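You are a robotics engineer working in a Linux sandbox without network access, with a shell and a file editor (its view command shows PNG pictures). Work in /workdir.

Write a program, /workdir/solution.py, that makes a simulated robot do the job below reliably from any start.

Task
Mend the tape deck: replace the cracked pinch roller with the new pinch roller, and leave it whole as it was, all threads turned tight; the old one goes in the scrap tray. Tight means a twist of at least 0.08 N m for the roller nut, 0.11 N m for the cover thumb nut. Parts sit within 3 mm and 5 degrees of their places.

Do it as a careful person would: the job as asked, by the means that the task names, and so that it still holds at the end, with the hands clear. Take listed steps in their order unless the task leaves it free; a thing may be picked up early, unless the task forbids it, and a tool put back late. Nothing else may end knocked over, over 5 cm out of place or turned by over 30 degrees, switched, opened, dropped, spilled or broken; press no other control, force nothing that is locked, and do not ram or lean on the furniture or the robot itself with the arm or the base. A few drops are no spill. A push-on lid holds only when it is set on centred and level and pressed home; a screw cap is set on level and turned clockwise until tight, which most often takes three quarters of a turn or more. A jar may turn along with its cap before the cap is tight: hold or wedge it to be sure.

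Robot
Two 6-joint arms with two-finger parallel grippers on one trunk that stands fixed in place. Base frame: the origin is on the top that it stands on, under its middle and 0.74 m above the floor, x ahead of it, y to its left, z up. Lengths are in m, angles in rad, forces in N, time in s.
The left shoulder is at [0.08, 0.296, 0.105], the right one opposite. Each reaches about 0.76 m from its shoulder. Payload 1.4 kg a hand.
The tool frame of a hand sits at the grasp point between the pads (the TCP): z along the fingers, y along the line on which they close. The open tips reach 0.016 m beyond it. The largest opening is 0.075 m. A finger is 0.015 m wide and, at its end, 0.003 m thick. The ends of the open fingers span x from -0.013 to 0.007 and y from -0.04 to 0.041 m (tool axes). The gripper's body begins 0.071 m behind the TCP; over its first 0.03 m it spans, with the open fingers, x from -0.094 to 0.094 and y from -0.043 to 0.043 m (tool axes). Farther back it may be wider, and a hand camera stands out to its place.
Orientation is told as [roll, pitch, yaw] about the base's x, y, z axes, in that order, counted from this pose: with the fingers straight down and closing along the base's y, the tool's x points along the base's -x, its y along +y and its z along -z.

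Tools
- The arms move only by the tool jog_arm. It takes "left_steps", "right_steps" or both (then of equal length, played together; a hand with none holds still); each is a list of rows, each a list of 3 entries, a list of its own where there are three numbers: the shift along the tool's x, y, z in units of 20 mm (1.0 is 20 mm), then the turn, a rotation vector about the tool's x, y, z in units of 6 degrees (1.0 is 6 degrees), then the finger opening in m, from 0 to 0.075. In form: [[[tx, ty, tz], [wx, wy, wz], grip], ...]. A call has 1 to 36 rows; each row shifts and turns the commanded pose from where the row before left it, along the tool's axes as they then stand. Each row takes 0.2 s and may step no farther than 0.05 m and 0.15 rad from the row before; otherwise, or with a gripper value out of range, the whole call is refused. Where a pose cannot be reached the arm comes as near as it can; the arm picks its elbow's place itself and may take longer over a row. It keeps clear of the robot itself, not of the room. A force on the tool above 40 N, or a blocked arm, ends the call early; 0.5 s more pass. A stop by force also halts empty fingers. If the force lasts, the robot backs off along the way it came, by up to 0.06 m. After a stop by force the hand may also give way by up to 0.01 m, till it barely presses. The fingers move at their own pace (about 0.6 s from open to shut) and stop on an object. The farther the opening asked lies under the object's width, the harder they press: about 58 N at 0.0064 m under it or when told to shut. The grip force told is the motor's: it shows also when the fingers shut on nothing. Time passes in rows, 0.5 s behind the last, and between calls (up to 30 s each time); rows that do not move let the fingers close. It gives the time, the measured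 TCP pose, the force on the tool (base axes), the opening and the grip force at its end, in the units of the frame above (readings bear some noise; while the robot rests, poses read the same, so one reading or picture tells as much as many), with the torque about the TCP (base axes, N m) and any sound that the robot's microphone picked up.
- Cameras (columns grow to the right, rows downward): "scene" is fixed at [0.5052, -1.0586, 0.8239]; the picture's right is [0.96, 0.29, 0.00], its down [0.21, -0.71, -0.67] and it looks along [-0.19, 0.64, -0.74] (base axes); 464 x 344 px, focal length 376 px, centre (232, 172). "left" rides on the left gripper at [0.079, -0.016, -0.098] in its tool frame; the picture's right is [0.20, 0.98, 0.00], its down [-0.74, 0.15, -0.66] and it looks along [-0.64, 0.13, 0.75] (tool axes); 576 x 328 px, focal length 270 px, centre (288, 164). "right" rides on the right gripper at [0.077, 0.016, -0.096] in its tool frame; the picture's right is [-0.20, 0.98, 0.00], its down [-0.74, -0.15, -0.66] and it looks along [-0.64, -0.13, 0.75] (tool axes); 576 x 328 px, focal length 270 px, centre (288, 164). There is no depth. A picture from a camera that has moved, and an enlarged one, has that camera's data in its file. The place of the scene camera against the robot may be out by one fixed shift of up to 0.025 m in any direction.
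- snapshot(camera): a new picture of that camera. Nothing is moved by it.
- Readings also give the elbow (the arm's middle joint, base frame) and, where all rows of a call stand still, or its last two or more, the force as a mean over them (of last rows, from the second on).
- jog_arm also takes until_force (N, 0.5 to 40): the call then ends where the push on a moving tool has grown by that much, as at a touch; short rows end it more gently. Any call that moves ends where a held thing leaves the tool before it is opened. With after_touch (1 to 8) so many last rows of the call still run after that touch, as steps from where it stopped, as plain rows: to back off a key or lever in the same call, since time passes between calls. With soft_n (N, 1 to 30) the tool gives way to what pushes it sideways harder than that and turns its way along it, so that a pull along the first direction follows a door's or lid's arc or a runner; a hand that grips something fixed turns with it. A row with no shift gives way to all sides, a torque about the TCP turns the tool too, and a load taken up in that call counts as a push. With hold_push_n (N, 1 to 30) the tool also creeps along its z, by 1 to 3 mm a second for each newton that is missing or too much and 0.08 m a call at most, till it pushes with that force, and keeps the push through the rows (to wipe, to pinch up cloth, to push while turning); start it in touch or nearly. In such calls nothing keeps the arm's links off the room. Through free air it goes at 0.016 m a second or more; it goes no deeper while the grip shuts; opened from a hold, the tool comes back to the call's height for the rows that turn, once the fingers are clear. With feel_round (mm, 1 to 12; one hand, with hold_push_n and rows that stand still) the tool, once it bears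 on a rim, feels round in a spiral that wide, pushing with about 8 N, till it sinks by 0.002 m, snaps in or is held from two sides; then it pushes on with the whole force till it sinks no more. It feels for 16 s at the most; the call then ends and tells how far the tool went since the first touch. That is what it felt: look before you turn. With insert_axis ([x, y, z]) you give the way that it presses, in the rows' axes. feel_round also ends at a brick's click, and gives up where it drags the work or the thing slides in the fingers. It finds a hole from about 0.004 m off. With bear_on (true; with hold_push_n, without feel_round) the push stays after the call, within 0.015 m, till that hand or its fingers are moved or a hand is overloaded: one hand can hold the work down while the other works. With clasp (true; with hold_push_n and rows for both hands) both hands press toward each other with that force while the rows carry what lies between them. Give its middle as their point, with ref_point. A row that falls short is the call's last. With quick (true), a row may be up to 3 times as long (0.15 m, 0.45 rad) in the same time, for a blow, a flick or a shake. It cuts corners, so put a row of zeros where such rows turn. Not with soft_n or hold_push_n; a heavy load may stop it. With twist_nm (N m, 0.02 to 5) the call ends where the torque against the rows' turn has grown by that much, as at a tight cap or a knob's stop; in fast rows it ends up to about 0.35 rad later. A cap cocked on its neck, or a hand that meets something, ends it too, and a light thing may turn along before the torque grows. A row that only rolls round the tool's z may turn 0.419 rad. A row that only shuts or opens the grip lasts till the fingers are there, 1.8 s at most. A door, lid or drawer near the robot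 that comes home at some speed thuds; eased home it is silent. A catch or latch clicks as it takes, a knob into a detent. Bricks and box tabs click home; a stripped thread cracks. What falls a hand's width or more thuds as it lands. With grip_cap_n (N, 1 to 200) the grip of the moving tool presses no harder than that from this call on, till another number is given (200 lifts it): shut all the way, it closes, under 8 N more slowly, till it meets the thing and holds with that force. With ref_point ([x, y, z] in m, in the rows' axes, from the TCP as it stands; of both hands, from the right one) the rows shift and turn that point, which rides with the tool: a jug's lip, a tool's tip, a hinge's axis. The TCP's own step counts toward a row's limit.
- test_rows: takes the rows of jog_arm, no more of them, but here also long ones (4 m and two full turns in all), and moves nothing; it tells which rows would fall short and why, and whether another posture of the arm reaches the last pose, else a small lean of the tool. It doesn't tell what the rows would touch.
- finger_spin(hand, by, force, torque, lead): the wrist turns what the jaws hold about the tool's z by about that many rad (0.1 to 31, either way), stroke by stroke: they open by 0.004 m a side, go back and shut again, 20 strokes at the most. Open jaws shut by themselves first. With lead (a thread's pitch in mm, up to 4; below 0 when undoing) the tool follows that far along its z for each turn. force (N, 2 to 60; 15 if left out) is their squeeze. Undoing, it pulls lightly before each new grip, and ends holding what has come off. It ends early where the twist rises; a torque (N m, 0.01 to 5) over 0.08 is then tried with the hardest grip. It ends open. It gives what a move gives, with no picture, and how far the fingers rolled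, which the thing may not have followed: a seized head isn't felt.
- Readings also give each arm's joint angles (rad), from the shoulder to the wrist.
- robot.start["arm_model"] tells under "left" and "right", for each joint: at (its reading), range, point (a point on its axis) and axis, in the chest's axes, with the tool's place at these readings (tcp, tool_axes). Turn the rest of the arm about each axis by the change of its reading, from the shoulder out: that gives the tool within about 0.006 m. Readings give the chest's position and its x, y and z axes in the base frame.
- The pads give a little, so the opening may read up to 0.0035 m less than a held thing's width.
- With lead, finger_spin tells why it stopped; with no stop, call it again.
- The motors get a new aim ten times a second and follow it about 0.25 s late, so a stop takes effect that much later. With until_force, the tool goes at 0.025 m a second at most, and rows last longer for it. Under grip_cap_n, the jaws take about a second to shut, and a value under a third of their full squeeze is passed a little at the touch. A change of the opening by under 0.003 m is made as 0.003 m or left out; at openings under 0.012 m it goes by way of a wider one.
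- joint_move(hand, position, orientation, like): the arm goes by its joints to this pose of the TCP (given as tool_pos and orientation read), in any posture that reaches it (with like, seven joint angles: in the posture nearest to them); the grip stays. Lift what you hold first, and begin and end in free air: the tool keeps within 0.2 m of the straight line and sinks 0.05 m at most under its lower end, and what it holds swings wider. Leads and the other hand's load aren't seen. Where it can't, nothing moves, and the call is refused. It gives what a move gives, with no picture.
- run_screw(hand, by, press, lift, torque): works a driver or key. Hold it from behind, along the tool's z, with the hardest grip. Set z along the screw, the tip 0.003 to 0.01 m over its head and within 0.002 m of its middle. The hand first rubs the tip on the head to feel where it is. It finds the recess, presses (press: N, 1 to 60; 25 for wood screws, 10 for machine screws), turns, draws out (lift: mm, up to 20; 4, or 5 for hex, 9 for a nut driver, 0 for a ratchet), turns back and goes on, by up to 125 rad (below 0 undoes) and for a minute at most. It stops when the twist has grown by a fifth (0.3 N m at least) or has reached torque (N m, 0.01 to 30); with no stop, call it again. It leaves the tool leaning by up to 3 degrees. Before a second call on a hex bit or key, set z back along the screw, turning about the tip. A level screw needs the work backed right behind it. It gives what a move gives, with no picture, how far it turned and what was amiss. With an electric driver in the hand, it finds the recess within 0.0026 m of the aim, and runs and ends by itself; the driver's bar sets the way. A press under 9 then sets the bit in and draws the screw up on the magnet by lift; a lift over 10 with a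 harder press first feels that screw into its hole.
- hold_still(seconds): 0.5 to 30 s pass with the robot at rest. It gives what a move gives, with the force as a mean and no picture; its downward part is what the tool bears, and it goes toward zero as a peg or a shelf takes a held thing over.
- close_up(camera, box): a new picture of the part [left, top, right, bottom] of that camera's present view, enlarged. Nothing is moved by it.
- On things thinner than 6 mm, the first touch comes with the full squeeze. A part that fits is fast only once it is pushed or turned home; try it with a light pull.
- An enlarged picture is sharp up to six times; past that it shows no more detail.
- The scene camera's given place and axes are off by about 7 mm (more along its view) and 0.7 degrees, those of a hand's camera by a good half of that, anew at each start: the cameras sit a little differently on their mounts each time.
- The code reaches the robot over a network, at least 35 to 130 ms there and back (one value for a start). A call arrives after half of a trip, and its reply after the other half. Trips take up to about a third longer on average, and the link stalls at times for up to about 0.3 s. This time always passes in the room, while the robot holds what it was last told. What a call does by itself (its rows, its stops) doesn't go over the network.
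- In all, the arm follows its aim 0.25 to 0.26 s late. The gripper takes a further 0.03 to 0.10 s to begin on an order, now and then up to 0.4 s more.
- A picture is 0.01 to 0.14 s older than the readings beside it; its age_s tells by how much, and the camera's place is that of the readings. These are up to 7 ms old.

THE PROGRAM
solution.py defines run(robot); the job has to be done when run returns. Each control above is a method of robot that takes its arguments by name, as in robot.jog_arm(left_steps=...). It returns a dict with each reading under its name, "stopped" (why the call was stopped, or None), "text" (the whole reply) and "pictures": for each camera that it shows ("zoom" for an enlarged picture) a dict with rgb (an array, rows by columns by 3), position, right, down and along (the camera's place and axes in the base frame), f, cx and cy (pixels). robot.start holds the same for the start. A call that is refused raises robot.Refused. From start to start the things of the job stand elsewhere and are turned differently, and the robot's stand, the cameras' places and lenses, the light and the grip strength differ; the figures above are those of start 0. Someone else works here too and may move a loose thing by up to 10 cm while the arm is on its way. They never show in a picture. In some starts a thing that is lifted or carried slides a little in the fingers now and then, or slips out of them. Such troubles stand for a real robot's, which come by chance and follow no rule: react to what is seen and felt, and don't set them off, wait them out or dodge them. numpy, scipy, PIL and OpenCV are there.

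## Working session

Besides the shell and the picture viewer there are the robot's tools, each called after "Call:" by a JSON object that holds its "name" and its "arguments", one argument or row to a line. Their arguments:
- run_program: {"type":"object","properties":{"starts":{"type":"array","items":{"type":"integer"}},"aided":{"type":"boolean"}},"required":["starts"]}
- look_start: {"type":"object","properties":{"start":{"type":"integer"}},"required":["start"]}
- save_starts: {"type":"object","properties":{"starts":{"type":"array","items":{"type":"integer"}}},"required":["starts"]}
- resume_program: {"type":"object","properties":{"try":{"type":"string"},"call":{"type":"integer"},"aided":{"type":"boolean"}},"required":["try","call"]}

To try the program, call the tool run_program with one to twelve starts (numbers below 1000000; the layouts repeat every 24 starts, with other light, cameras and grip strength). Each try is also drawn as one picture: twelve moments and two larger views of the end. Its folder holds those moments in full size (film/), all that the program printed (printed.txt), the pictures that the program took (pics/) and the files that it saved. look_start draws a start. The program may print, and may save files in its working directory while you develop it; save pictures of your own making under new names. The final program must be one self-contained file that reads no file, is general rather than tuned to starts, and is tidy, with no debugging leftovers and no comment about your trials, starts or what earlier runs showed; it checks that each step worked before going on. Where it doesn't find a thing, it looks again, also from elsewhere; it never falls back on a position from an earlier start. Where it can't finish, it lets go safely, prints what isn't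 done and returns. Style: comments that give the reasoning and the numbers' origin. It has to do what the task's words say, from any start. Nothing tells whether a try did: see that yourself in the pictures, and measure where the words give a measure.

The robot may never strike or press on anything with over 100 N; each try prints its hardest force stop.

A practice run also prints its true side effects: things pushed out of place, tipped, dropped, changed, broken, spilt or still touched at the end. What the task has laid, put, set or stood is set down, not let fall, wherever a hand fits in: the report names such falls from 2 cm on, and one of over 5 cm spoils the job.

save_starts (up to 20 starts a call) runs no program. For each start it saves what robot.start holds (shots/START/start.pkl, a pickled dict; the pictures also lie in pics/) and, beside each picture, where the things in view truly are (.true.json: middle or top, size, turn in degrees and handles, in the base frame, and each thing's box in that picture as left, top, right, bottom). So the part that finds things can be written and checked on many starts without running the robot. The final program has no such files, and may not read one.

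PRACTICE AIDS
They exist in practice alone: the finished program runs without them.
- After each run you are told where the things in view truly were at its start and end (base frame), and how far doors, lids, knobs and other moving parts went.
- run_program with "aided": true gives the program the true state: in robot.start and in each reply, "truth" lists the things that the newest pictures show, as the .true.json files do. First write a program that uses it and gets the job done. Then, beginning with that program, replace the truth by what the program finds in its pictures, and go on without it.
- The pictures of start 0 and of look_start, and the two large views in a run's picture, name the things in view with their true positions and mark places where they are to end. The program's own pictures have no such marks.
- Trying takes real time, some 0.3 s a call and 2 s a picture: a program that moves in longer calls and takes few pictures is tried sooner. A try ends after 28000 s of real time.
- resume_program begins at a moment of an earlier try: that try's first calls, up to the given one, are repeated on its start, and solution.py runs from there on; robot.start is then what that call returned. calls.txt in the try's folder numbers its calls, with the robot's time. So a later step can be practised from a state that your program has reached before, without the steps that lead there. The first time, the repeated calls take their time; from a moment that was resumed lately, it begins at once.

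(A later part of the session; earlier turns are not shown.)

```bash
cd /workdir; sed -n 301,560p src/60_job.py; cat src/65_steps.py
```

```text
        self.move(self.holding_at((*here[:2, 3], height), heading(here)), slack=1, pace=pace, dither=0.7)
        show(self.arm, 'slid', None, (self.eyes.pose_of(self.carried)[:3, 3] - (*here[:2, 3], height)) / MM)  # DEV
        return self.eyes.pose_of(self.carried)[2, 3]

    def draw_off(self):
        """Lifts the carried thing off its pin, if it is on it."""
        thing = self.carried
        for _ in range(4):
            point = self.eyes.pose_of(thing)[:3, 3]
            if np.linalg.norm(point[:2] - thing.home[:2]) > 6 * MM or point[2] > thing.clear - 4 * MM:
                return
            self.slide(thing.clear, pace=(5 if thing is self.cover else 2.5) * MM)
        raise Failure(f'the {thing.name} sticks on its pin')

    # ------------------------------------------------------------ putting

    def let_go(self):
        thing = self.carried
        pose = self.eyes.pose_of(thing)
        thing.place, thing.held, self.carried = level(pose[:3, 3], heading(pose)), None, None

    def release(self):
        opening = self.opening_for(self.carried)
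        self.let_go()
        self.arm.set_grip(opening)

    def set_down(self):
        """Stands the carried thing on its berth."""
        thing = self.carried
        point, yaw = thing.berth, thing.berth_yaw
        if yaw is None:
            ways = [self.holding_at(point, yaw) for yaw in self.yaws_at(point)]
            yaw = heading(self.choose(ways, thing, point[2], lambda pose: raised(pose, 0.03)) @ thing.held)
        self.travel(self.holding_at(point + [0, 0, 0.012], yaw))
        self.eyes.look(refit=True)
        self.eyes.measure_held(thing)
        # 3 mm past the surface presses with about 2 N.
        self.move(self.holding_at(point - [0, 0, 3 * MM], yaw), pace=3 * MM)
        show(self.arm, 'down', None, (self.eyes.pose_of(thing)[:3, 3] - point) / MM)  # DEV
        self.release()
        thing.place[2, 3] = point[2]
        self.eyes.look()
        self.sight(thing)

    def line_up(self, target):
        """Looks and trims in turn till a picture shows the carried thing at the target."""
        thing = self.carried
        for _ in range(5):
            self.eyes.look()
            self.eyes.measure_held(thing)
            error = difference(target, self.eyes.pose_of(thing))
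            log('  lined', error[:3] / MM, (error[3:] / DEG).round(1))  # DEV
            if np.linalg.norm(error[:2]) < 0.55 * MM and abs(error[2]) < 1.2 * MM and abs(error[5]) < thing.yaw_within:
                return
            self.arm.trim(target, thing.held, 0.35 * MM, 0.7 * thing.yaw_within)
            self.check_hold()

    def put_on(self, yaw):
        """Lowers the carried thing over its pin. The tip's chamfer catches a miss of 1.2 mm;
        where the thing lands on the tip all the same, it is lifted and tried round about."""
        arm, thing = self.arm, self.carried
        self.travel(self.holding_at((*thing.home[:2], thing.clear + 2 * MM), yaw))
        self.eyes.look(refit=True)
        self.eyes.measure_held(thing)
        ring = [1.2 * MM * np.array([np.cos(angle), np.sin(angle)]) for angle in np.arange(6) * 140 * DEG]
        for miss in [0, 0, *ring]:
            over = np.r_[thing.home[:2] + miss, thing.tip + 2 * MM]
            self.move(self.holding_at(over, yaw), pace=4 * MM)
            # The shoulder alone moves the hand on an arc, which strays on the way down to the tip.
            stray = (arm.pose(arm.sinking(2.5 * MM)) @ thing.held - arm.pose() @ thing.held)[:3, 3] * [1, 1, 0]
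            self.line_up(level(over - stray, yaw))
            depth = self.eyes.pose_of(thing)[2, 3] - thing.tip + 5 * MM
            arm.follow(np.linspace(arm.joints, arm.sinking(depth), 6)[1:])
            self.check_hold()
            show(arm, 'sunk', None, (self.eyes.pose_of(thing)[:3, 3] - (*thing.home[:2], thing.tip)) / MM)  # DEV
            if self.eyes.pose_of(thing)[2, 3] < thing.tip - 1.3 * MM:
                if any(self.slide(thing.rest - push * MM) < thing.rest + 1 * MM for push in (2, 4, 7)):
                    self.release()
                    self.eyes.look()
                    if not self.eyes.gauge(thing, [thing.rest]):
                        raise Lost(f'the {thing.name} is lost')
                    return
            self.slide(thing.tip + 5 * MM)
        raise Failure(f'the {thing.name} does not go on')

    def put_in_tray(self):
        """So far out the hand has to lean; rolled aside, it reaches farthest."""
        arm, eyes, thing = self.arm, self.eyes, self.carried
        for _ in range(4):
            point = self.tray[:3, 3] - 0.01 * level((0, 0, 0), arm.easy_yaw(self.tray[:3, 3]))[:3, 0]
            ways = [arm.reached(upright(point + [0, 0, 0.025], yaw)) for yaw in self.yaws_at(point)]
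            lowest = np.vstack([apply(thing.held, thing.solid), *hand_solids(arm.opening)[1:]])
            ways = [raised(pose, TRAY_FLOOR - apply(pose, lowest)[:, 2].min()) for pose in ways]
            pose = self.choose(ways, thing, 0, lambda pose: raised(pose, 0.05))
            self.travel(raised(pose, 0.05))
            eyes.picture = eyes.snapshot()
            score, tray = eyes.search_tray(self.tray[:3, 3], 0.06)
            if score < 0.7:
                self.find_tray()
                continue
            moved, self.tray = np.linalg.norm(tray[:2, 3] - self.tray[:2, 3]), tray
            if moved < 0.015:
                self.move(raised(pose, -5 * MM), slack=0.025, pace=6 * MM)
                show(arm, 'in tray', pose)  # DEV
                self.release()
                thing.place[2, 3] = TRAY_FLOOR
                self.move(raised(pose, 0.04), pace=0.012)
                eyes.picture = eyes.snapshot()
                return self.sight(thing, 0.04)
        raise Failure('the scrap tray does not stay in its place')

    def in_tray(self, thing):
        x, y, z = apply(inverse(self.tray), thing.place[:3, 3])
        return abs(x) < 0.055 and abs(y) < 0.04 and z < 0.012

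    def shift(self, thing, put, arrived):
        """Takes a thing and puts it. If it has been moved or slips, it is sought and taken again."""
        lost = thing.place is None
        for _ in range(8):
            try:
                if lost:
                    self.hunt(thing)
                    lost = False
                if self.carried is None:
                    if arrived():
                        return
                    self.take(thing)
                self.draw_off()
                if lean_of(inverse(thing.held)) > 8 * DEG:
                    self.set_down()     # taken at a slant, it is taken again from above
                else:
                    put()
            except Lost:
                log('LOST', __import__('traceback').format_exc()[-420:])  # DEV
                lost = self.carried is None
        raise Failure(f'the {thing.name} is lost again and again')

    def retire(self):
        """Leaves what the hand still holds on its pin or its berth, and lifts the hand clear."""
        thing = self.carried
        if thing is not None:
            point = self.eyes.pose_of(thing)[:3, 3]
            if np.linalg.norm(point[:2] - thing.home[:2]) > 3 * MM or point[2] > thing.tip - 2 * MM:
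                with suppress(Failure):
                    self.set_down()
        if self.carried is not None:
            self.release()
        here = self.arm.pose()
        self.arm.move(raised(here, max(self.CEILING - here[2, 3], 0)))

    # ------------------------------------------------------------ threads

    def stroke(self, nut, angle, spin=0.25, **options):
        """Turns the gripped nut about its stud, following the thread. Gives the turns that it made."""
        arm, axis = self.arm, frame(nut.home)
        start = arm.pose()
        poses = [raised(axis @ level((0, 0, 0), turned) @ inverse(axis) @ start, nut.pitch * turned / (2 * np.pi))
                 for turned in ramp(angle, spin)]
        arm.move(*poses, pace=1, spin=1, **options)
        self.check_grip(nut)
        return (self.roll(nut, arm.pose()) - self.roll(nut, start)) / (2 * np.pi)

    def roll(self, nut, pose):
        """The hand's yaw at a stud, counted without a jump over the wrist's range."""
        middle = self.arm.easy_yaw(nut.home)
        return middle + wrapped(yaw_of(pose) - middle)

    def regrip(self, nut, yaw):
        """Opens and swings back to the yaw over the nut: in a fast swing the hand strays by 10 mm."""
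        arm = self.arm
        arm.set_grip(self.opening_for(nut))
        arm.regain()
        now, lift, target = self.roll(nut, arm.pose()), nut.height + 2 * MM, self.grasp(nut, yaw)
        over = [raised(self.grasp(nut, now + turned), lift) for turned in (0, 0, *ramp(yaw - now, 0.42), yaw - now)]
        self.move(*over, *(raised(target, lift * share) for share in (0.5, 0.1, -0.1)), pace=1, spin=1)
        show(arm, 'back', target)  # DEV
        arm.recentre()
        self.settle(target, 1.5 * MM, 10 * DEG)

    def comes_up(self):
        """A light pull: a nut in its thread rises by under 1 mm, a free one goes with the hand."""
        arm = self.arm
        start, joints = arm.pose(), arm.joints
        arm.follow(np.linspace(joints, arm.sinking(-7 * MM), 5)[1:])
        rise = arm.pose()[2, 3] - start[2, 3]
        show(arm, 'pull %.1f' % (rise / MM), start)  # DEV
        if rise < 1.8 * MM:
            arm.follow(joints[None])
        return rise >= 1.8 * MM

    def unscrew(self, nut):
        """Ends with the free nut in the fingers."""
        arm = self.arm
        yaw = arm.easy_yaw(nut.home)
        self.reach_for(nut, yaw)
        nut.place[:2, 3] = nut.home[:2]
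        low, high = arm.roll_range(self.grasp(nut, 0)[:3, 3])
        turns = max((nut.place[2, 3] - nut.home[2]) / nut.pitch, 0)
        stops = 0
        for strokes in range(24):
            self.close_on(nut, 55 if strokes < 2 else 25)       # a tight nut would slip in a light grip
            if turns > nut.TURNS - 0.5:
                held = inverse(arm.pose()) @ level(nut.place[:3, 3], yaw)
                if self.comes_up():
                    nut.held, self.carried = held, nut
                    return
            # Near the top, a nut that turns hard is a free one jammed on its stud. The wrist's own
            # friction may read as such a twist, so the limit is widened after each stop.
            limit = {'twist_nm': 0.15 + 0.06 * stops} if turns > nut.TURNS - 1.3 else {}
            turns += self.stroke(nut, high - yaw, **limit)
            stops += arm.reading['stopped'] is not None
            nut.place[2, 3] = min(nut.home[2] + nut.pitch * turns, nut.rest)
            show(arm, 'turned %.2f' % turns, self.grasp(nut, high))  # DEV
            yaw = low
            self.regrip(nut, yaw)
        raise Failure(f'the {nut.name} does not come off')

    def screw_on(self, nut):
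        """Runs a nut that rests on its stud down, with a light press and a grip that slips before a
        thread takes harm, and tightens it. Tells whether it did, or else jammed or spun on top."""
        arm = self.arm
        low, high = arm.roll_range(self.grasp(nut, 0)[:3, 3])
        turns, stops = 0.0, 0
        self.regrip(nut, high)
        while turns < nut.TURNS + 3 and stops < 5:
            twist = 0.12 + 0.05 * min(stops, 2)
            self.close_on(nut, 160 * twist)         # the pads slip at 0.009 N m for each newton
            turned = -self.stroke(nut, low - high, 0.15 if turns < 1 or stops else 0.25, press=2.5, twist_nm=twist)
            stopped = arm.reading['stopped'] is not None
            turns, stops = turns + turned, stops + stopped
            nut.place = level((*nut.home[:2], max(nut.place[2, 3] - nut.pitch * turned, nut.home[2])))
            show(arm, 'turned %.2f' % turns, self.grasp(nut, yaw_of(arm.pose())))  # DEV
            self.regrip(nut, high)
            self.eyes.look()
            seen = self.eyes.gauge(nut, [nut.place[2, 3]])
            nut.place[:2, 3] = nut.home[:2]
            log(truth(self.robot, nut.name[-9:]))  # DEV
            # The camera tells the height to 1.5 mm only: it is the twist that proves the seat.
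            due = stopped and (turns > nut.TURNS - 0.3 or stops > 2) or turns > nut.TURNS + 1.2
            if due and nut.place[2, 3] < nut.home[2] + 2.5 * MM:
                if self.tighten(nut, low):
                    return True
                self.regrip(nut, high)
            elif seen and turns > 4 and nut.place[2, 3] > nut.rest - 1 * MM:
                break
        return False

    def tighten(self, nut, low):
        """The seat gives like a spring, by 0.012 N m a degree: the nut is turned on in small steps, down to
        the yaw low, till it bears twice the twist that is asked, in two readings, for they err by 0.07 N m."""
        arm, twists = self.arm, [0]
        self.regrip(nut, arm.easy_yaw(nut.home) + 50 * DEG)
        self.close_on(nut, 45)
        while min(twists[-2:]) < 0.21 and self.roll(nut, arm.pose()) > low + 15 * DEG and len(twists) < 30:
            self.stroke(nut, -6 * DEG)
            twists.append(arm.reading['right_moment'][2])
            show(arm, 'wrench %.2f' % twists[-1], None, truth(self.robot, nut.name[-9:]))  # DEV
        arm.set_grip(self.opening_for(nut))
        return min(twists[-2:]) >= 0.21


# ---------------------------------------------------------------- the job

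class Job:
    """The steps of the leaflet. What comes off is parked on the deck, where its height is known."""

    def __init__(self, robot):
        self.cover = Cover()
        self.left_nut = Nut('left thumb nut', (11.0, 2.7), 13, (*STUDS[0], 110), 123, (-66, 64), 0.8)
        self.right_nut = Nut('right thumb nut', (11.0, 2.7), 13, (*STUDS[1], 110), 123, (66, 64), 0.8)
        self.roller_nut = Nut('roller nut', (11.5, 3.3), 11.3, (*SPINDLE, 93.7), 102, (118, -14), 1.0)
        self.spacer = Ring('spacer', (10.5, 3.4), 6.8, (*SPINDLE, 86.6), 102, (120, 72))
        self.old_roller = Ring('cracked roller', (16, 8.1), 13, (*SPINDLE, 73.5), 102, (-125, -10))
        self.new_roller = Ring('new roller', (16, 8.1, 3.3), 13, (*SPINDLE, 73.5), 102, (-125, -10))
        self.new_roller.place = None
        self.hand = Hand(robot, self.cover, [self.left_nut, self.right_nut, self.roller_nut, self.spacer,
                                             self.old_roller, self.new_roller])

    def park(self, part):
        self.hand.shift(part, self.hand.set_down, lambda: np.linalg.norm(part.place[:3, 3] - part.berth) < 0.015)

    def scrap(self, part):
        self.hand.find_tray()
        self.hand.shift(part, self.hand.put_in_tray, lambda: self.hand.in_tray(part))

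    def mount(self, part, yaw):
        self.hand.shift(part, lambda: self.hand.put_on(yaw),
                        lambda: part.on_pin() and part.place[2, 3] < part.rest + 2.5 * MM)

    def fasten(self, nut):
        """A nut that does not run down is taken off and started anew."""
        hand = self.hand
        for _ in range(4):
            self.mount(nut, hand.arm.easy_yaw(nut.home) + 30 * DEG)
            try:
                if hand.screw_on(nut):
                    return
                hand.take(nut)
            except Lost:
                hand.hunt(nut)
        raise Failure(f'the {nut.name} does not run down its thread')

    def steps(self):
        return [('find the deck', self.hand.find_deck),
                ('measure the arm against the deck', self.hand.calibrate),
                ('take off the left thumb nut', lambda: self.park(self.left_nut)),
                ('take off the right thumb nut', lambda: self.park(self.right_nut)),
                ('take off the cover', lambda: self.park(self.cover)),
                ('take off the roller nut', lambda: self.park(self.roller_nut)),
                ('take off the spacer', lambda: self.park(self.spacer)),
                ('put the cracked roller in the scrap tray', lambda: self.scrap(self.old_roller)),
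                ('put on the new roller', lambda: self.mount(self.new_roller, 90 * DEG)),
                ('put on the spacer', lambda: self.mount(self.spacer, 90 * DEG)),
                ('screw on the roller nut', lambda: self.fasten(self.roller_nut)),
                ('put on the cover', lambda: self.mount(self.cover, 0)),
                ('screw on the left thumb nut', lambda: self.fasten(self.left_nut)),
                ('screw on the right thumb nut', lambda: self.fasten(self.right_nut))]


def run(robot):
    job = Job(robot)
    steps = job.steps()
    try:
        while steps:
            steps[0][1]()
            del steps[0]
        print('The pinch roller is replaced, and all three nuts are tight.')
    except (Failure, robot.Refused) as trouble:
        print(f'Stopped: {trouble}. Not done:', '; '.join(name for name, _ in steps))
    with suppress(robot.Refused):
        job.hand.retire()
```

```bash
cd /workdir; cat dev/harness.py; cat dev/e11.py; cat dev/e18.py; cat dev/build.sh; cat tmp/lib.py
```

```text
# ======== dev harness
import pickle, time, traceback
np.set_printoptions(precision=1, suppress=True, linewidth=250)
OUT=open('trace.txt','w')
class Rec:
    def __init__(s,r): s.r=r;s.start=r.start;s.Refused=r.Refused;s.log=[('start',{},r.start)];s.t=0;s.base=0
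    def __getattr__(s,name):
        def f(**k):
            r=getattr(s.r,name)(**k);s.t=r.get('time',s.t)
            s.log.append((name,k,dict(r,state=JOB and (JOB.hand.arm.pose(),JOB.hand.eyes.tool_view,JOB.hand.arm.opening))))
            ex={a:v for a,v in r.items() if not a.startswith(('left_','right_','chest','text','pictures','truth','time','right joints allow','taken','stopped in','stops so')) and v is not None and name not in('close_up','test_rows')}
            if ex: log('   !!',name,str(ex)[:250])
            return r
        return f
    def save(s): pickle.dump(s.log,open('log.pkl','wb'))
REC=None;JOB=None;T0=time.time()
def truth(robot,key='nut'):
    for n,k,r in robot.log[::-1]:
        if 'truth' in r: return [(t['name'][:9],t['centre'],t['yaw'],t['tilt']) for t in r['truth'] if key in t['name'] and 'centre' in t]
def log(*a): print(f'[{REC.base+len(REC.log)-1} {REC.t:.0f}s]',*a,file=OUT,flush=True)
def show(arm,tag,target=None,*more):
    P=arm.pose();r=arm.reading
    tilt=np.degrees(turn_vector(P[:3,:3]@upright((0,0,0),yaw_of(P))[:3,:3].T))[:2]
    log(tag,*(('p',P[:3,3]*1e3) if target is None else('err',difference(P,target)[:3]*1e3)),'yaw %.1f'%np.degrees(yaw_of(P)),'tilt',tilt,'F',*r['right_ft_force'],'M',*r['right_moment'],'w %.1f'%(arm.opening*1e3),r['right_grip_force'],*more)
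import io
class Pick(pickle.Pickler):
    def persistent_id(s,o):
        if o is REC: return 'robot'
        if isinstance(o,type) and o.__name__ in CLASSES: return o.__name__
class Unpick(pickle.Unpickler):
    def persistent_load(s,p): return REC if p=='robot' else globals()[p]
CLASSES='Job Arm Eyes Kinematics Ring Cover Nut Hand Picture'.split()
def savestate(name,job):
    with open(name+'.pkl','wb') as f: Pick(f).dump((job,REC.base+len(REC.log)-1))
    log('STATE',name,'real %.0f'%(time.time()-T0))
def loadstate(f):
    global JOB
    JOB,REC.base=Unpick(open('/workdir/runs/'+f+'.pkl','rb')).load();return JOB
def fresh(robot):
    global JOB
    JOB=Job(robot);return JOB
def dosteps(job,a=0,b=99):
    for i,(name,step) in list(enumerate(job.steps()))[a:b]:
        log('=====',i,name);step();savestate('s%d'%i,job)
def run(robot):
    global REC
    REC=Rec(robot)
    try: main(REC)
    except Exception:
        log(traceback.format_exc()[-900:]);print('EXC',traceback.format_exc().splitlines()[-1])
    finally: REC.save()
def main(robot):
    job=fresh(robot)
    try: dosteps(job)
    finally: job.hand.retire()
# fault injection: the fingers let go of a carried thing once in about half of the carries
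class Dropper:
    def __init__(s,r,p):
        s.r=r;s.start=r.start;s.Refused=r.Refused;s.p=p
        s.rng=np.random.default_rng(int(r.start['pictures']['scene']['rgb'].astype(int).sum()));s.step=0;s.seen={};s.thing=None
    def __getattr__(s,n): return getattr(s.r,n)
    def jog_arm(s,right_steps,**k):
        thing=JOB and JOB.hand.carried
        if not thing: s.thing=None;return s.r.jog_arm(right_steps=right_steps,**k)
        P=JOB.hand.arm.pose()
        if s.thing is not thing: s.thing=thing;s.z0=P[2,3]-(.012 if isinstance(thing,Nut) and thing.on_pin() else 0)
        if s.step not in s.seen:
            s.seen[s.step]=int(s.rng.integers(0,3) if s.rng.random()<.55 else s.rng.integers(3,11)) if s.rng.random()<s.p(s.step) else None
        if s.seen[s.step] is not None:
            for i,(t,w,g) in enumerate(right_steps):
                P=P@frame(np.array(t)*.02,turn(np.array(w)*6*DEG))
                if P[2,3]-s.z0>.025:
                    s.seen[s.step]-=1
                    if s.seen[s.step]<0:
                        s.seen[s.step]=None;z=[[0,0,0],[0,0,0],0]
                        go=(right_steps[i+1:i+4]+[z]*3)[:3];wide=min(thing.width+.012,.075)
                        log('DROP',thing.name,'at',(P@thing.held)[:3,3]*1e3)
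                        s.r.jog_arm(right_steps=(right_steps[:i+1]+[[a,b,wide] for a,b,_ in go])[:36],**k)
                        s.r.hold_still(seconds=.6)
                        r=s.r.jog_arm(right_steps=[[[0,0,0],[0,0,0],0.005]])
                        r=s.r.hold_still(seconds=1.5)
                        log('LIES',[(t['name'][:12],(apply(inverse(JOB.hand.arm.deck),t['centre'])*1e3).round().tolist(),t['tilt']) for t in r.get('truth',[]) if 'centre' in t and any(w in t['name'] for w in thing.name.split()[-1:]+['washer']*(thing.name=='spacer'))])
                        return dict(r,stopped='dropped by the harness')
        return s.r.jog_arm(right_steps=right_steps,**k)
CHANCE=lambda step:.5
def main(robot):
    robot.r=D=Dropper(robot.r,CHANCE)
    job=fresh(robot)
    try:
        for i,(name,step) in enumerate(job.steps()):
            D.step=i;log('=====',i,name);step();savestate('s%d'%i,job)
    finally: job.hand.retire()
#!/bin/bash
cd /workdir; cat src/[0-6]*.py dev/harness.py "$@" > solution.py; python3 -m py_compile solution.py && echo built
import glob,pickle,sys,time,os
for f in sorted(glob.glob('/workdir/src/[0-6]*.py')): exec(compile(open(f).read(),f,'exec'))
np.set_printoptions(precision=2, suppress=True, linewidth=200)
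def log(*a): print(*a)
def show(*a): pass
class Unpick(pickle.Unpickler):
    def persistent_load(s,p): return None if p=='robot' else globals()[p]
def loadstate(f): return Unpick(open('/workdir/runs/'+f+'.pkl','rb')).load()[0]
def load(run): return pickle.load(open(f'/workdir/runs/{run}/log.pkl','rb'))
def views(L,idx):
    out=[]
    for i in idx:
        n,k,r=L[i];P,tv,op=r['state'];out.append((tv@inverse(P),Picture(list(r['pictures'].values())[0]),tv,op))
    return out
def multi(x0,make,pics,reaches=(10,6,4,3),least=6):
    x=np.array(x0,float)
    for reach in reaches:
        obs=[]
        for view,p,tv,op in pics:
            s=make(x,inverse(view)[:3,3]);ok=p.shows(view,s[:,:3],p.mask(tv,hand_solids(op)))
            if ok.sum()<3:continue
            px,nr=p.normals(view,s);o,c=p.edges(px,nr,s[:,9],reach);ok&=c>least
            obs.append((view,p,ok,(px+o[:,None]*nr)[ok],nr[ok],inverse(view)[:3,3]))
        f=lambda x:np.concatenate([((p.project(v,make(x,e)[ok,:3])-g)*n).sum(1) for v,p,ok,g,n,e in obs])
        r=least_squares(f,x,loss='cauchy',f_scale=reach/4);x=r.x
    return x,round(np.median(np.abs(r.fun)),2),len(r.fun)
def overlay(pics,shapes,name,cols=3,fx=1.0):
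    ims=[]
    for view,p,tv,op in pics:
        im=cv2.resize((255*(p.rgb[...,::-1]/255)**.6).astype(np.uint8),None,fx=fx,fy=fx,interpolation=cv2.INTER_CUBIC)
        for s in shapes:
            for u in (p.project(view,s[:,:3])+.5)*fx-.5:cv2.circle(im,tuple(np.round(u).astype(int).tolist()),1,(0,255,0),-1)
        ims.append(cv2.resize(im,(int(576*fx),int(328*fx))))
    while len(ims)%cols: ims.append(0*ims[0])
    cv2.imwrite(name,np.vstack([np.hstack(ims[i:i+cols]) for i in range(0,len(ims),cols)]))
def plot(name,grid,ylim,w=500,h=130):
    """grid[r][c]=(title,[(x,y,colour)],vlines)"""
    rows=[]
    for row in grid:
        ims=[]
        for title,series,vl in row:
            im=np.full((h,w,3),255,np.uint8);xs=np.concatenate([np.asarray(s[0],float) for s in series]);x0,x1=xs.min(),xs.max()+1e-9
            X=lambda x:int(5+(x-x0)/(x1-x0)*(w-10));Y=lambda y:int(h/2-np.clip(y/ylim,-1,1)*(h/2-2))
            for y in (-.5,0,.5): cv2.line(im,(0,Y(y*ylim)),(w,Y(y*ylim)),(200,200,200) if y else (120,120,120))
            for x in vl: cv2.line(im,(X(x),0),(X(x),h),(0,0,255))
            for xs,ys,col in series:
                for x,y in zip(xs,ys): cv2.circle(im,(X(x),Y(y)),2,col,-1)
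            cv2.putText(im,title,(3,12),0,.4,(0,0,0));cv2.rectangle(im,(0,0),(w-1,h-1),(0,0,0));ims.append(im)
        rows.append(np.hstack(ims))
    cv2.imwrite(name,np.vstack(rows))
def commands(L):
    K=Kinematics(L[0][2]);P=read_pose(L[0][2]);q=np.array(L[0][2]['right_joint angles'])[K.JOINTS];out={}
    for i,(n,k,r) in enumerate(L):
        if n=='jog_arm':
            qs=[]
            for s,w,g in k['right_steps']:
                P=P@frame(np.array(s)*0.02,turn(np.array(w)*6*DEG));q=K.solve(P,q,K.low,K.high);qs.append(q)
            rough=np.array(r['right_joint angles'])[K.JOINTS];m=K.solve(read_pose(r),rough,rough-.02,rough+.02)
            if r['stopped'] or 'short by' in r['text']: P=read_pose(r);q=m
            out[i]=(np.array(qs),m)
    return out
```

```bash
cd /workdir; cat tmp/t31.py; echo ------; cat tmp/t32.py; echo -----; grep -n "grip_height" tmp/src_027/*.py; ls runs | tail -30; nproc; free -g
```

```text
exec(open('/workdir/tmp/lib.py').read())
def fresh_things(job):
    J=Job.__new__(Job)
    for a,cls,args in (('left_nut',Nut,('left thumb nut', (11.0, 2.7), 13, (*STUDS[0], 110), 123, (-66, 64), 0.8)),('right_nut',Nut,('right thumb nut', (11.0, 2.7), 13, (*STUDS[1], 110), 123, (66, 64), 0.8)),
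      ('roller_nut',Nut,('roller nut', (11.5, 3.3), 11.3, (*SPINDLE, 93.7), 102, (118, -14), 1.0)),('spacer',Ring,('spacer', (10.5, 3.4), 6.8, (*SPINDLE, 86.6), 102, (120, 72))),
      ('old_roller',Ring,('cracked roller', (16, 8.1), 13, (*SPINDLE, 73.5), 102, (-125, -10))),('new_roller',Ring,('new roller', (16, 8.1, 3.3), 13, (*SPINDLE, 73.5), 102, (-125, -10)))):
        t=getattr(job,a);pl,h=t.place,t.held;t.__dict__.update(cls(*args).__dict__);t.place,t.held=pl,h
def rummage(ring,picture,view,hidden,point,reach,allowed,cell=1*MM):
    eye=inverse(view)[:3,3];centre=point+[0,0,ring.width/3]
    top=TopView(picture,view,centre,reach+0.03,cell,hidden)
    free=(np.abs(top.points-centre).max(2)<=reach)&top.seen&allowed(top.points)
    if not free.any(): return []
    maps=top.edge_maps();out=[]
    for way in ring.lying():
        pose=frame(point)@way
        s=ring.whole_outline(apply(inverse(pose),eye))
        a,b=(apply(pose,s[:,:3]+k*s[:,3:6])-eye for k in (0,1e-4))
        a,b=(eye-centre+r*(centre[2]-eye[2])/r[:,2:] for r in (a,b))
        x,y,_=((b-a)/np.linalg.norm(b-a,axis=1,keepdims=True)).T
        w=np.c_[y*y-x*x,-2*x*y];sc=np.where(free,top.scores(maps,a,w-w.mean(0)),-1)
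        out.append((sc.max(),frame(top.points.reshape(-1,3)[sc.argmax()]-centre)@pose))
    return out
CASES=[(75,1,'left_nut',[81,85,92,96],(-78,-16)),(76,4,'roller_nut',[238,242,245,248,251,254],(16,-5)),(80,5,'spacer',[252,256,259,262,265,268],(-3,-30)),(87,4,'roller_nut',[262,266,269,273],(-13,-14)),(72,11,'left_nut',[734,738,745,750],(-59,65))]
if __name__=='__main__':
  for st,step,key,idx,where in CASES:
    job=loadstate(f'027_start{st}/s{step}');fresh_things(job);ring=getattr(job,key);H=job.hand;L=load(f'027_start{st}')
    for i in idx:
        while L[i][0]!='snapshot': i+=1
        (view,p,tv,op),=views(L,[i]);view=tv@inverse(L[i+1][2]['state'][0]) if L[i+1][0]=='close_up' else view
        t0=time.time();hidden=p.mask(tv,hand_solids(op));finds=[]
        P=inverse(view)@tv;mid=P[:2,3]-0.04*P[:2,0]
        for h in (0,DECK_TOP*MM,REEL_TOP*MM,job.cover.place[2,3]+job.cover.height,.077,.085,.093,.101):
            al=(lambda pts:H.floors(pts,ring)==h) if h not in(.077,.085,.093,.101) else (lambda pts:(np.abs(pts[...,0])<.08)&(np.abs(pts[...,1])<.037)&(H.floors(pts,ring)<h))
            sol=[apply(t.place,t.solid) for t in H.eyes.things if t is not ring and t.place is not None and not(t is job.cover and h>.105) and not (t is not job.cover and t.on_pin() and h>.07)]
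            hid=hidden|p.mask(view,[DECK_SOLID]*int(h==0)+sol,1)
            for dx,dy in product(np.arange(-.15,.16,.03),repeat=2):
                pt=np.r_[mid+[dx,dy],h]
                near=pt+np.stack(np.meshgrid([-.012,0,.012],[-.012,0,.012],[0]),-1)[:,:,0]
                if np.hypot(dx,dy)<.16 and (al(near).ravel()&p.shows(view,near.reshape(-1,3),hid)).any():
                    f=rummage(ring,p,view,hid,pt,.015,al)
                    if f: finds.append(max(f,key=lambda f:f[0]))
        finds.sort(key=lambda f:-f[0])
        print(st,i,'%.1fs %d'%(time.time()-t0,len(finds)),' | '.join('%s%.2f %s t%.0f'%('*' if np.linalg.norm(apply(q,ring.middle)[:2]/MM-where)<10 else '',s,(apply(q,ring.middle)/MM).round().astype(int),np.arccos(q[2,2])/DEG) for s,q in finds[:5]))
------
import sys;sys.argv=sys.argv[:1]
__name__='x';exec(open('/workdir/tmp/t31.py').read())
CASES=[(75,1,'left_nut',[82,86,93,97,101,108],(-78,-16),[110]),(76,4,'roller_nut',[239],(16,-5),[93,101]),(87,4,'roller_nut',[263,270,274],(-13,-14),[68.5]),(72,11,'left_nut',[85,722,729,735,746,755,776],(-59,65),[68.5]),
 (72,11,'left_nut',[21],(-69.7,0),[110]),(72,11,'roller_nut',[251,255,259,275,281],(55,-9),[68.5]),(72,11,'roller_nut',[573,578,584],(50,32),[68.5]),(72,11,'roller_nut',[594,604,610],(118,-15),[68.5]),(80,5,'spacer',[253],(20,-4),[86.6]),(72,11,'left_nut',[739],(38,27),[110]),(80,5,'spacer',[272],(184,31),[0])]
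pics=[];shapes=[]
for st,step,key,idx,where,hs in CASES:
    job=loadstate(f'027_start{st}/s{step}');fresh_things(job);ring=getattr(job,key);H=job.hand;L=load(f'027_start{st}')
    for i in idx:
        while L[i][0]!='close_up': i+=1
        (view,p,tv,op),=views(L,[i]);hidden=p.mask(tv,hand_solids(op));t0=time.time()
        finds=sum((rummage(ring,p,view,hidden,np.r_[where,h]*MM,.008,lambda pts:True,.6*MM) for h in hs),[])
        finds.sort(key=lambda f:-f[0]);fits=[]
        flat=[f for f in finds if abs(f[1][2,2])>.5];edge=[f for f in finds if abs(f[1][2,2])<.5]
        for s,g in flat+edge[:3]:
            def outline(v):
                sm=ring.whole_outline(inverse(v)[:3,3]);return sm[p.shows(v,sm[:,:3],hidden)]
            pixel=np.linalg.norm(apply(view@g,(0,0,0)))/p.focal
            f=Fit(p,view,g,outline,[3*MM,3*MM,3*MM,10*DEG,10*DEG,10*DEG],np.maximum(np.array([3,2,1.2,.8,.8])*MM/pixel,2),least_contrast=5);fits.append((s,g,f))
        fits.sort(key=lambda f:-f[2].share)
        print(st,key,i,'%.1fs'%(time.time()-t0),' | '.join('s%.2f t%.0f>%.0f %.2f/%d %s'%(s,np.arccos(g[2,2])/DEG,np.arccos(f.pose[2,2])/DEG,f.share,f.count,(apply(f.pose,ring.middle)/MM).round().astype(int)) for s,g,f in fits[:4]))
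        if fits:
            f=fits[0][2];sm=ring.whole_outline(inverse(view@f.pose)[:3,3])
            im=(255*(p.rgb[...,::-1]/255)**.6).astype(np.uint8).copy()
            for u in p.project(view@f.pose,sm[:,:3]):cv2.circle(im,tuple(np.round(u).astype(int).tolist()),2,(0,255,0),-1)
            c=np.clip(p.project(view@f.pose,ring.middle).astype(int),110,p.size-110);pics.append(im[c[1]-110:c[1]+110,c[0]-110:c[0]+110])
while len(pics)%7:pics.append(0*pics[0])
cv2.imwrite('tmp/a.png',np.vstack([np.hstack(pics[i:i+7]) for i in range(0,len(pics),7)]))
-----
tmp/src_027/30_shapes.py:61:    grip_height = 18 * MM       # the fingertips, 16 mm beyond the TCP, stay 2 mm above the underside
tmp/src_027/30_shapes.py:90:    grip_height = 22 * MM       # held low, so that the hand can lift it over the studs without leaning
tmp/src_027/60_job.py:233:        offset = np.r_[-apply(tool, (0, 0, 0.01))[:2], thing.grip_height - 16.2 * MM - lowest]
025_start43
025_start44
025_start49
025_start52
025_start55
025_start58
025_start60
026_start33
026_start35
026_start43
026_start44
026_start45
026_start47
026_start55
026_start60
026_start61
026_start66
026_start70
027_start72
027_start73
027_start74
027_start75
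027_start76
027_start77
027_start78
027_start80
027_start82
027_start86
027_start87
027_start94
2
               total        used        free      shared  buff/cache   available
Mem:               3           0           3           0           0           3
Swap:              0           0           0
```

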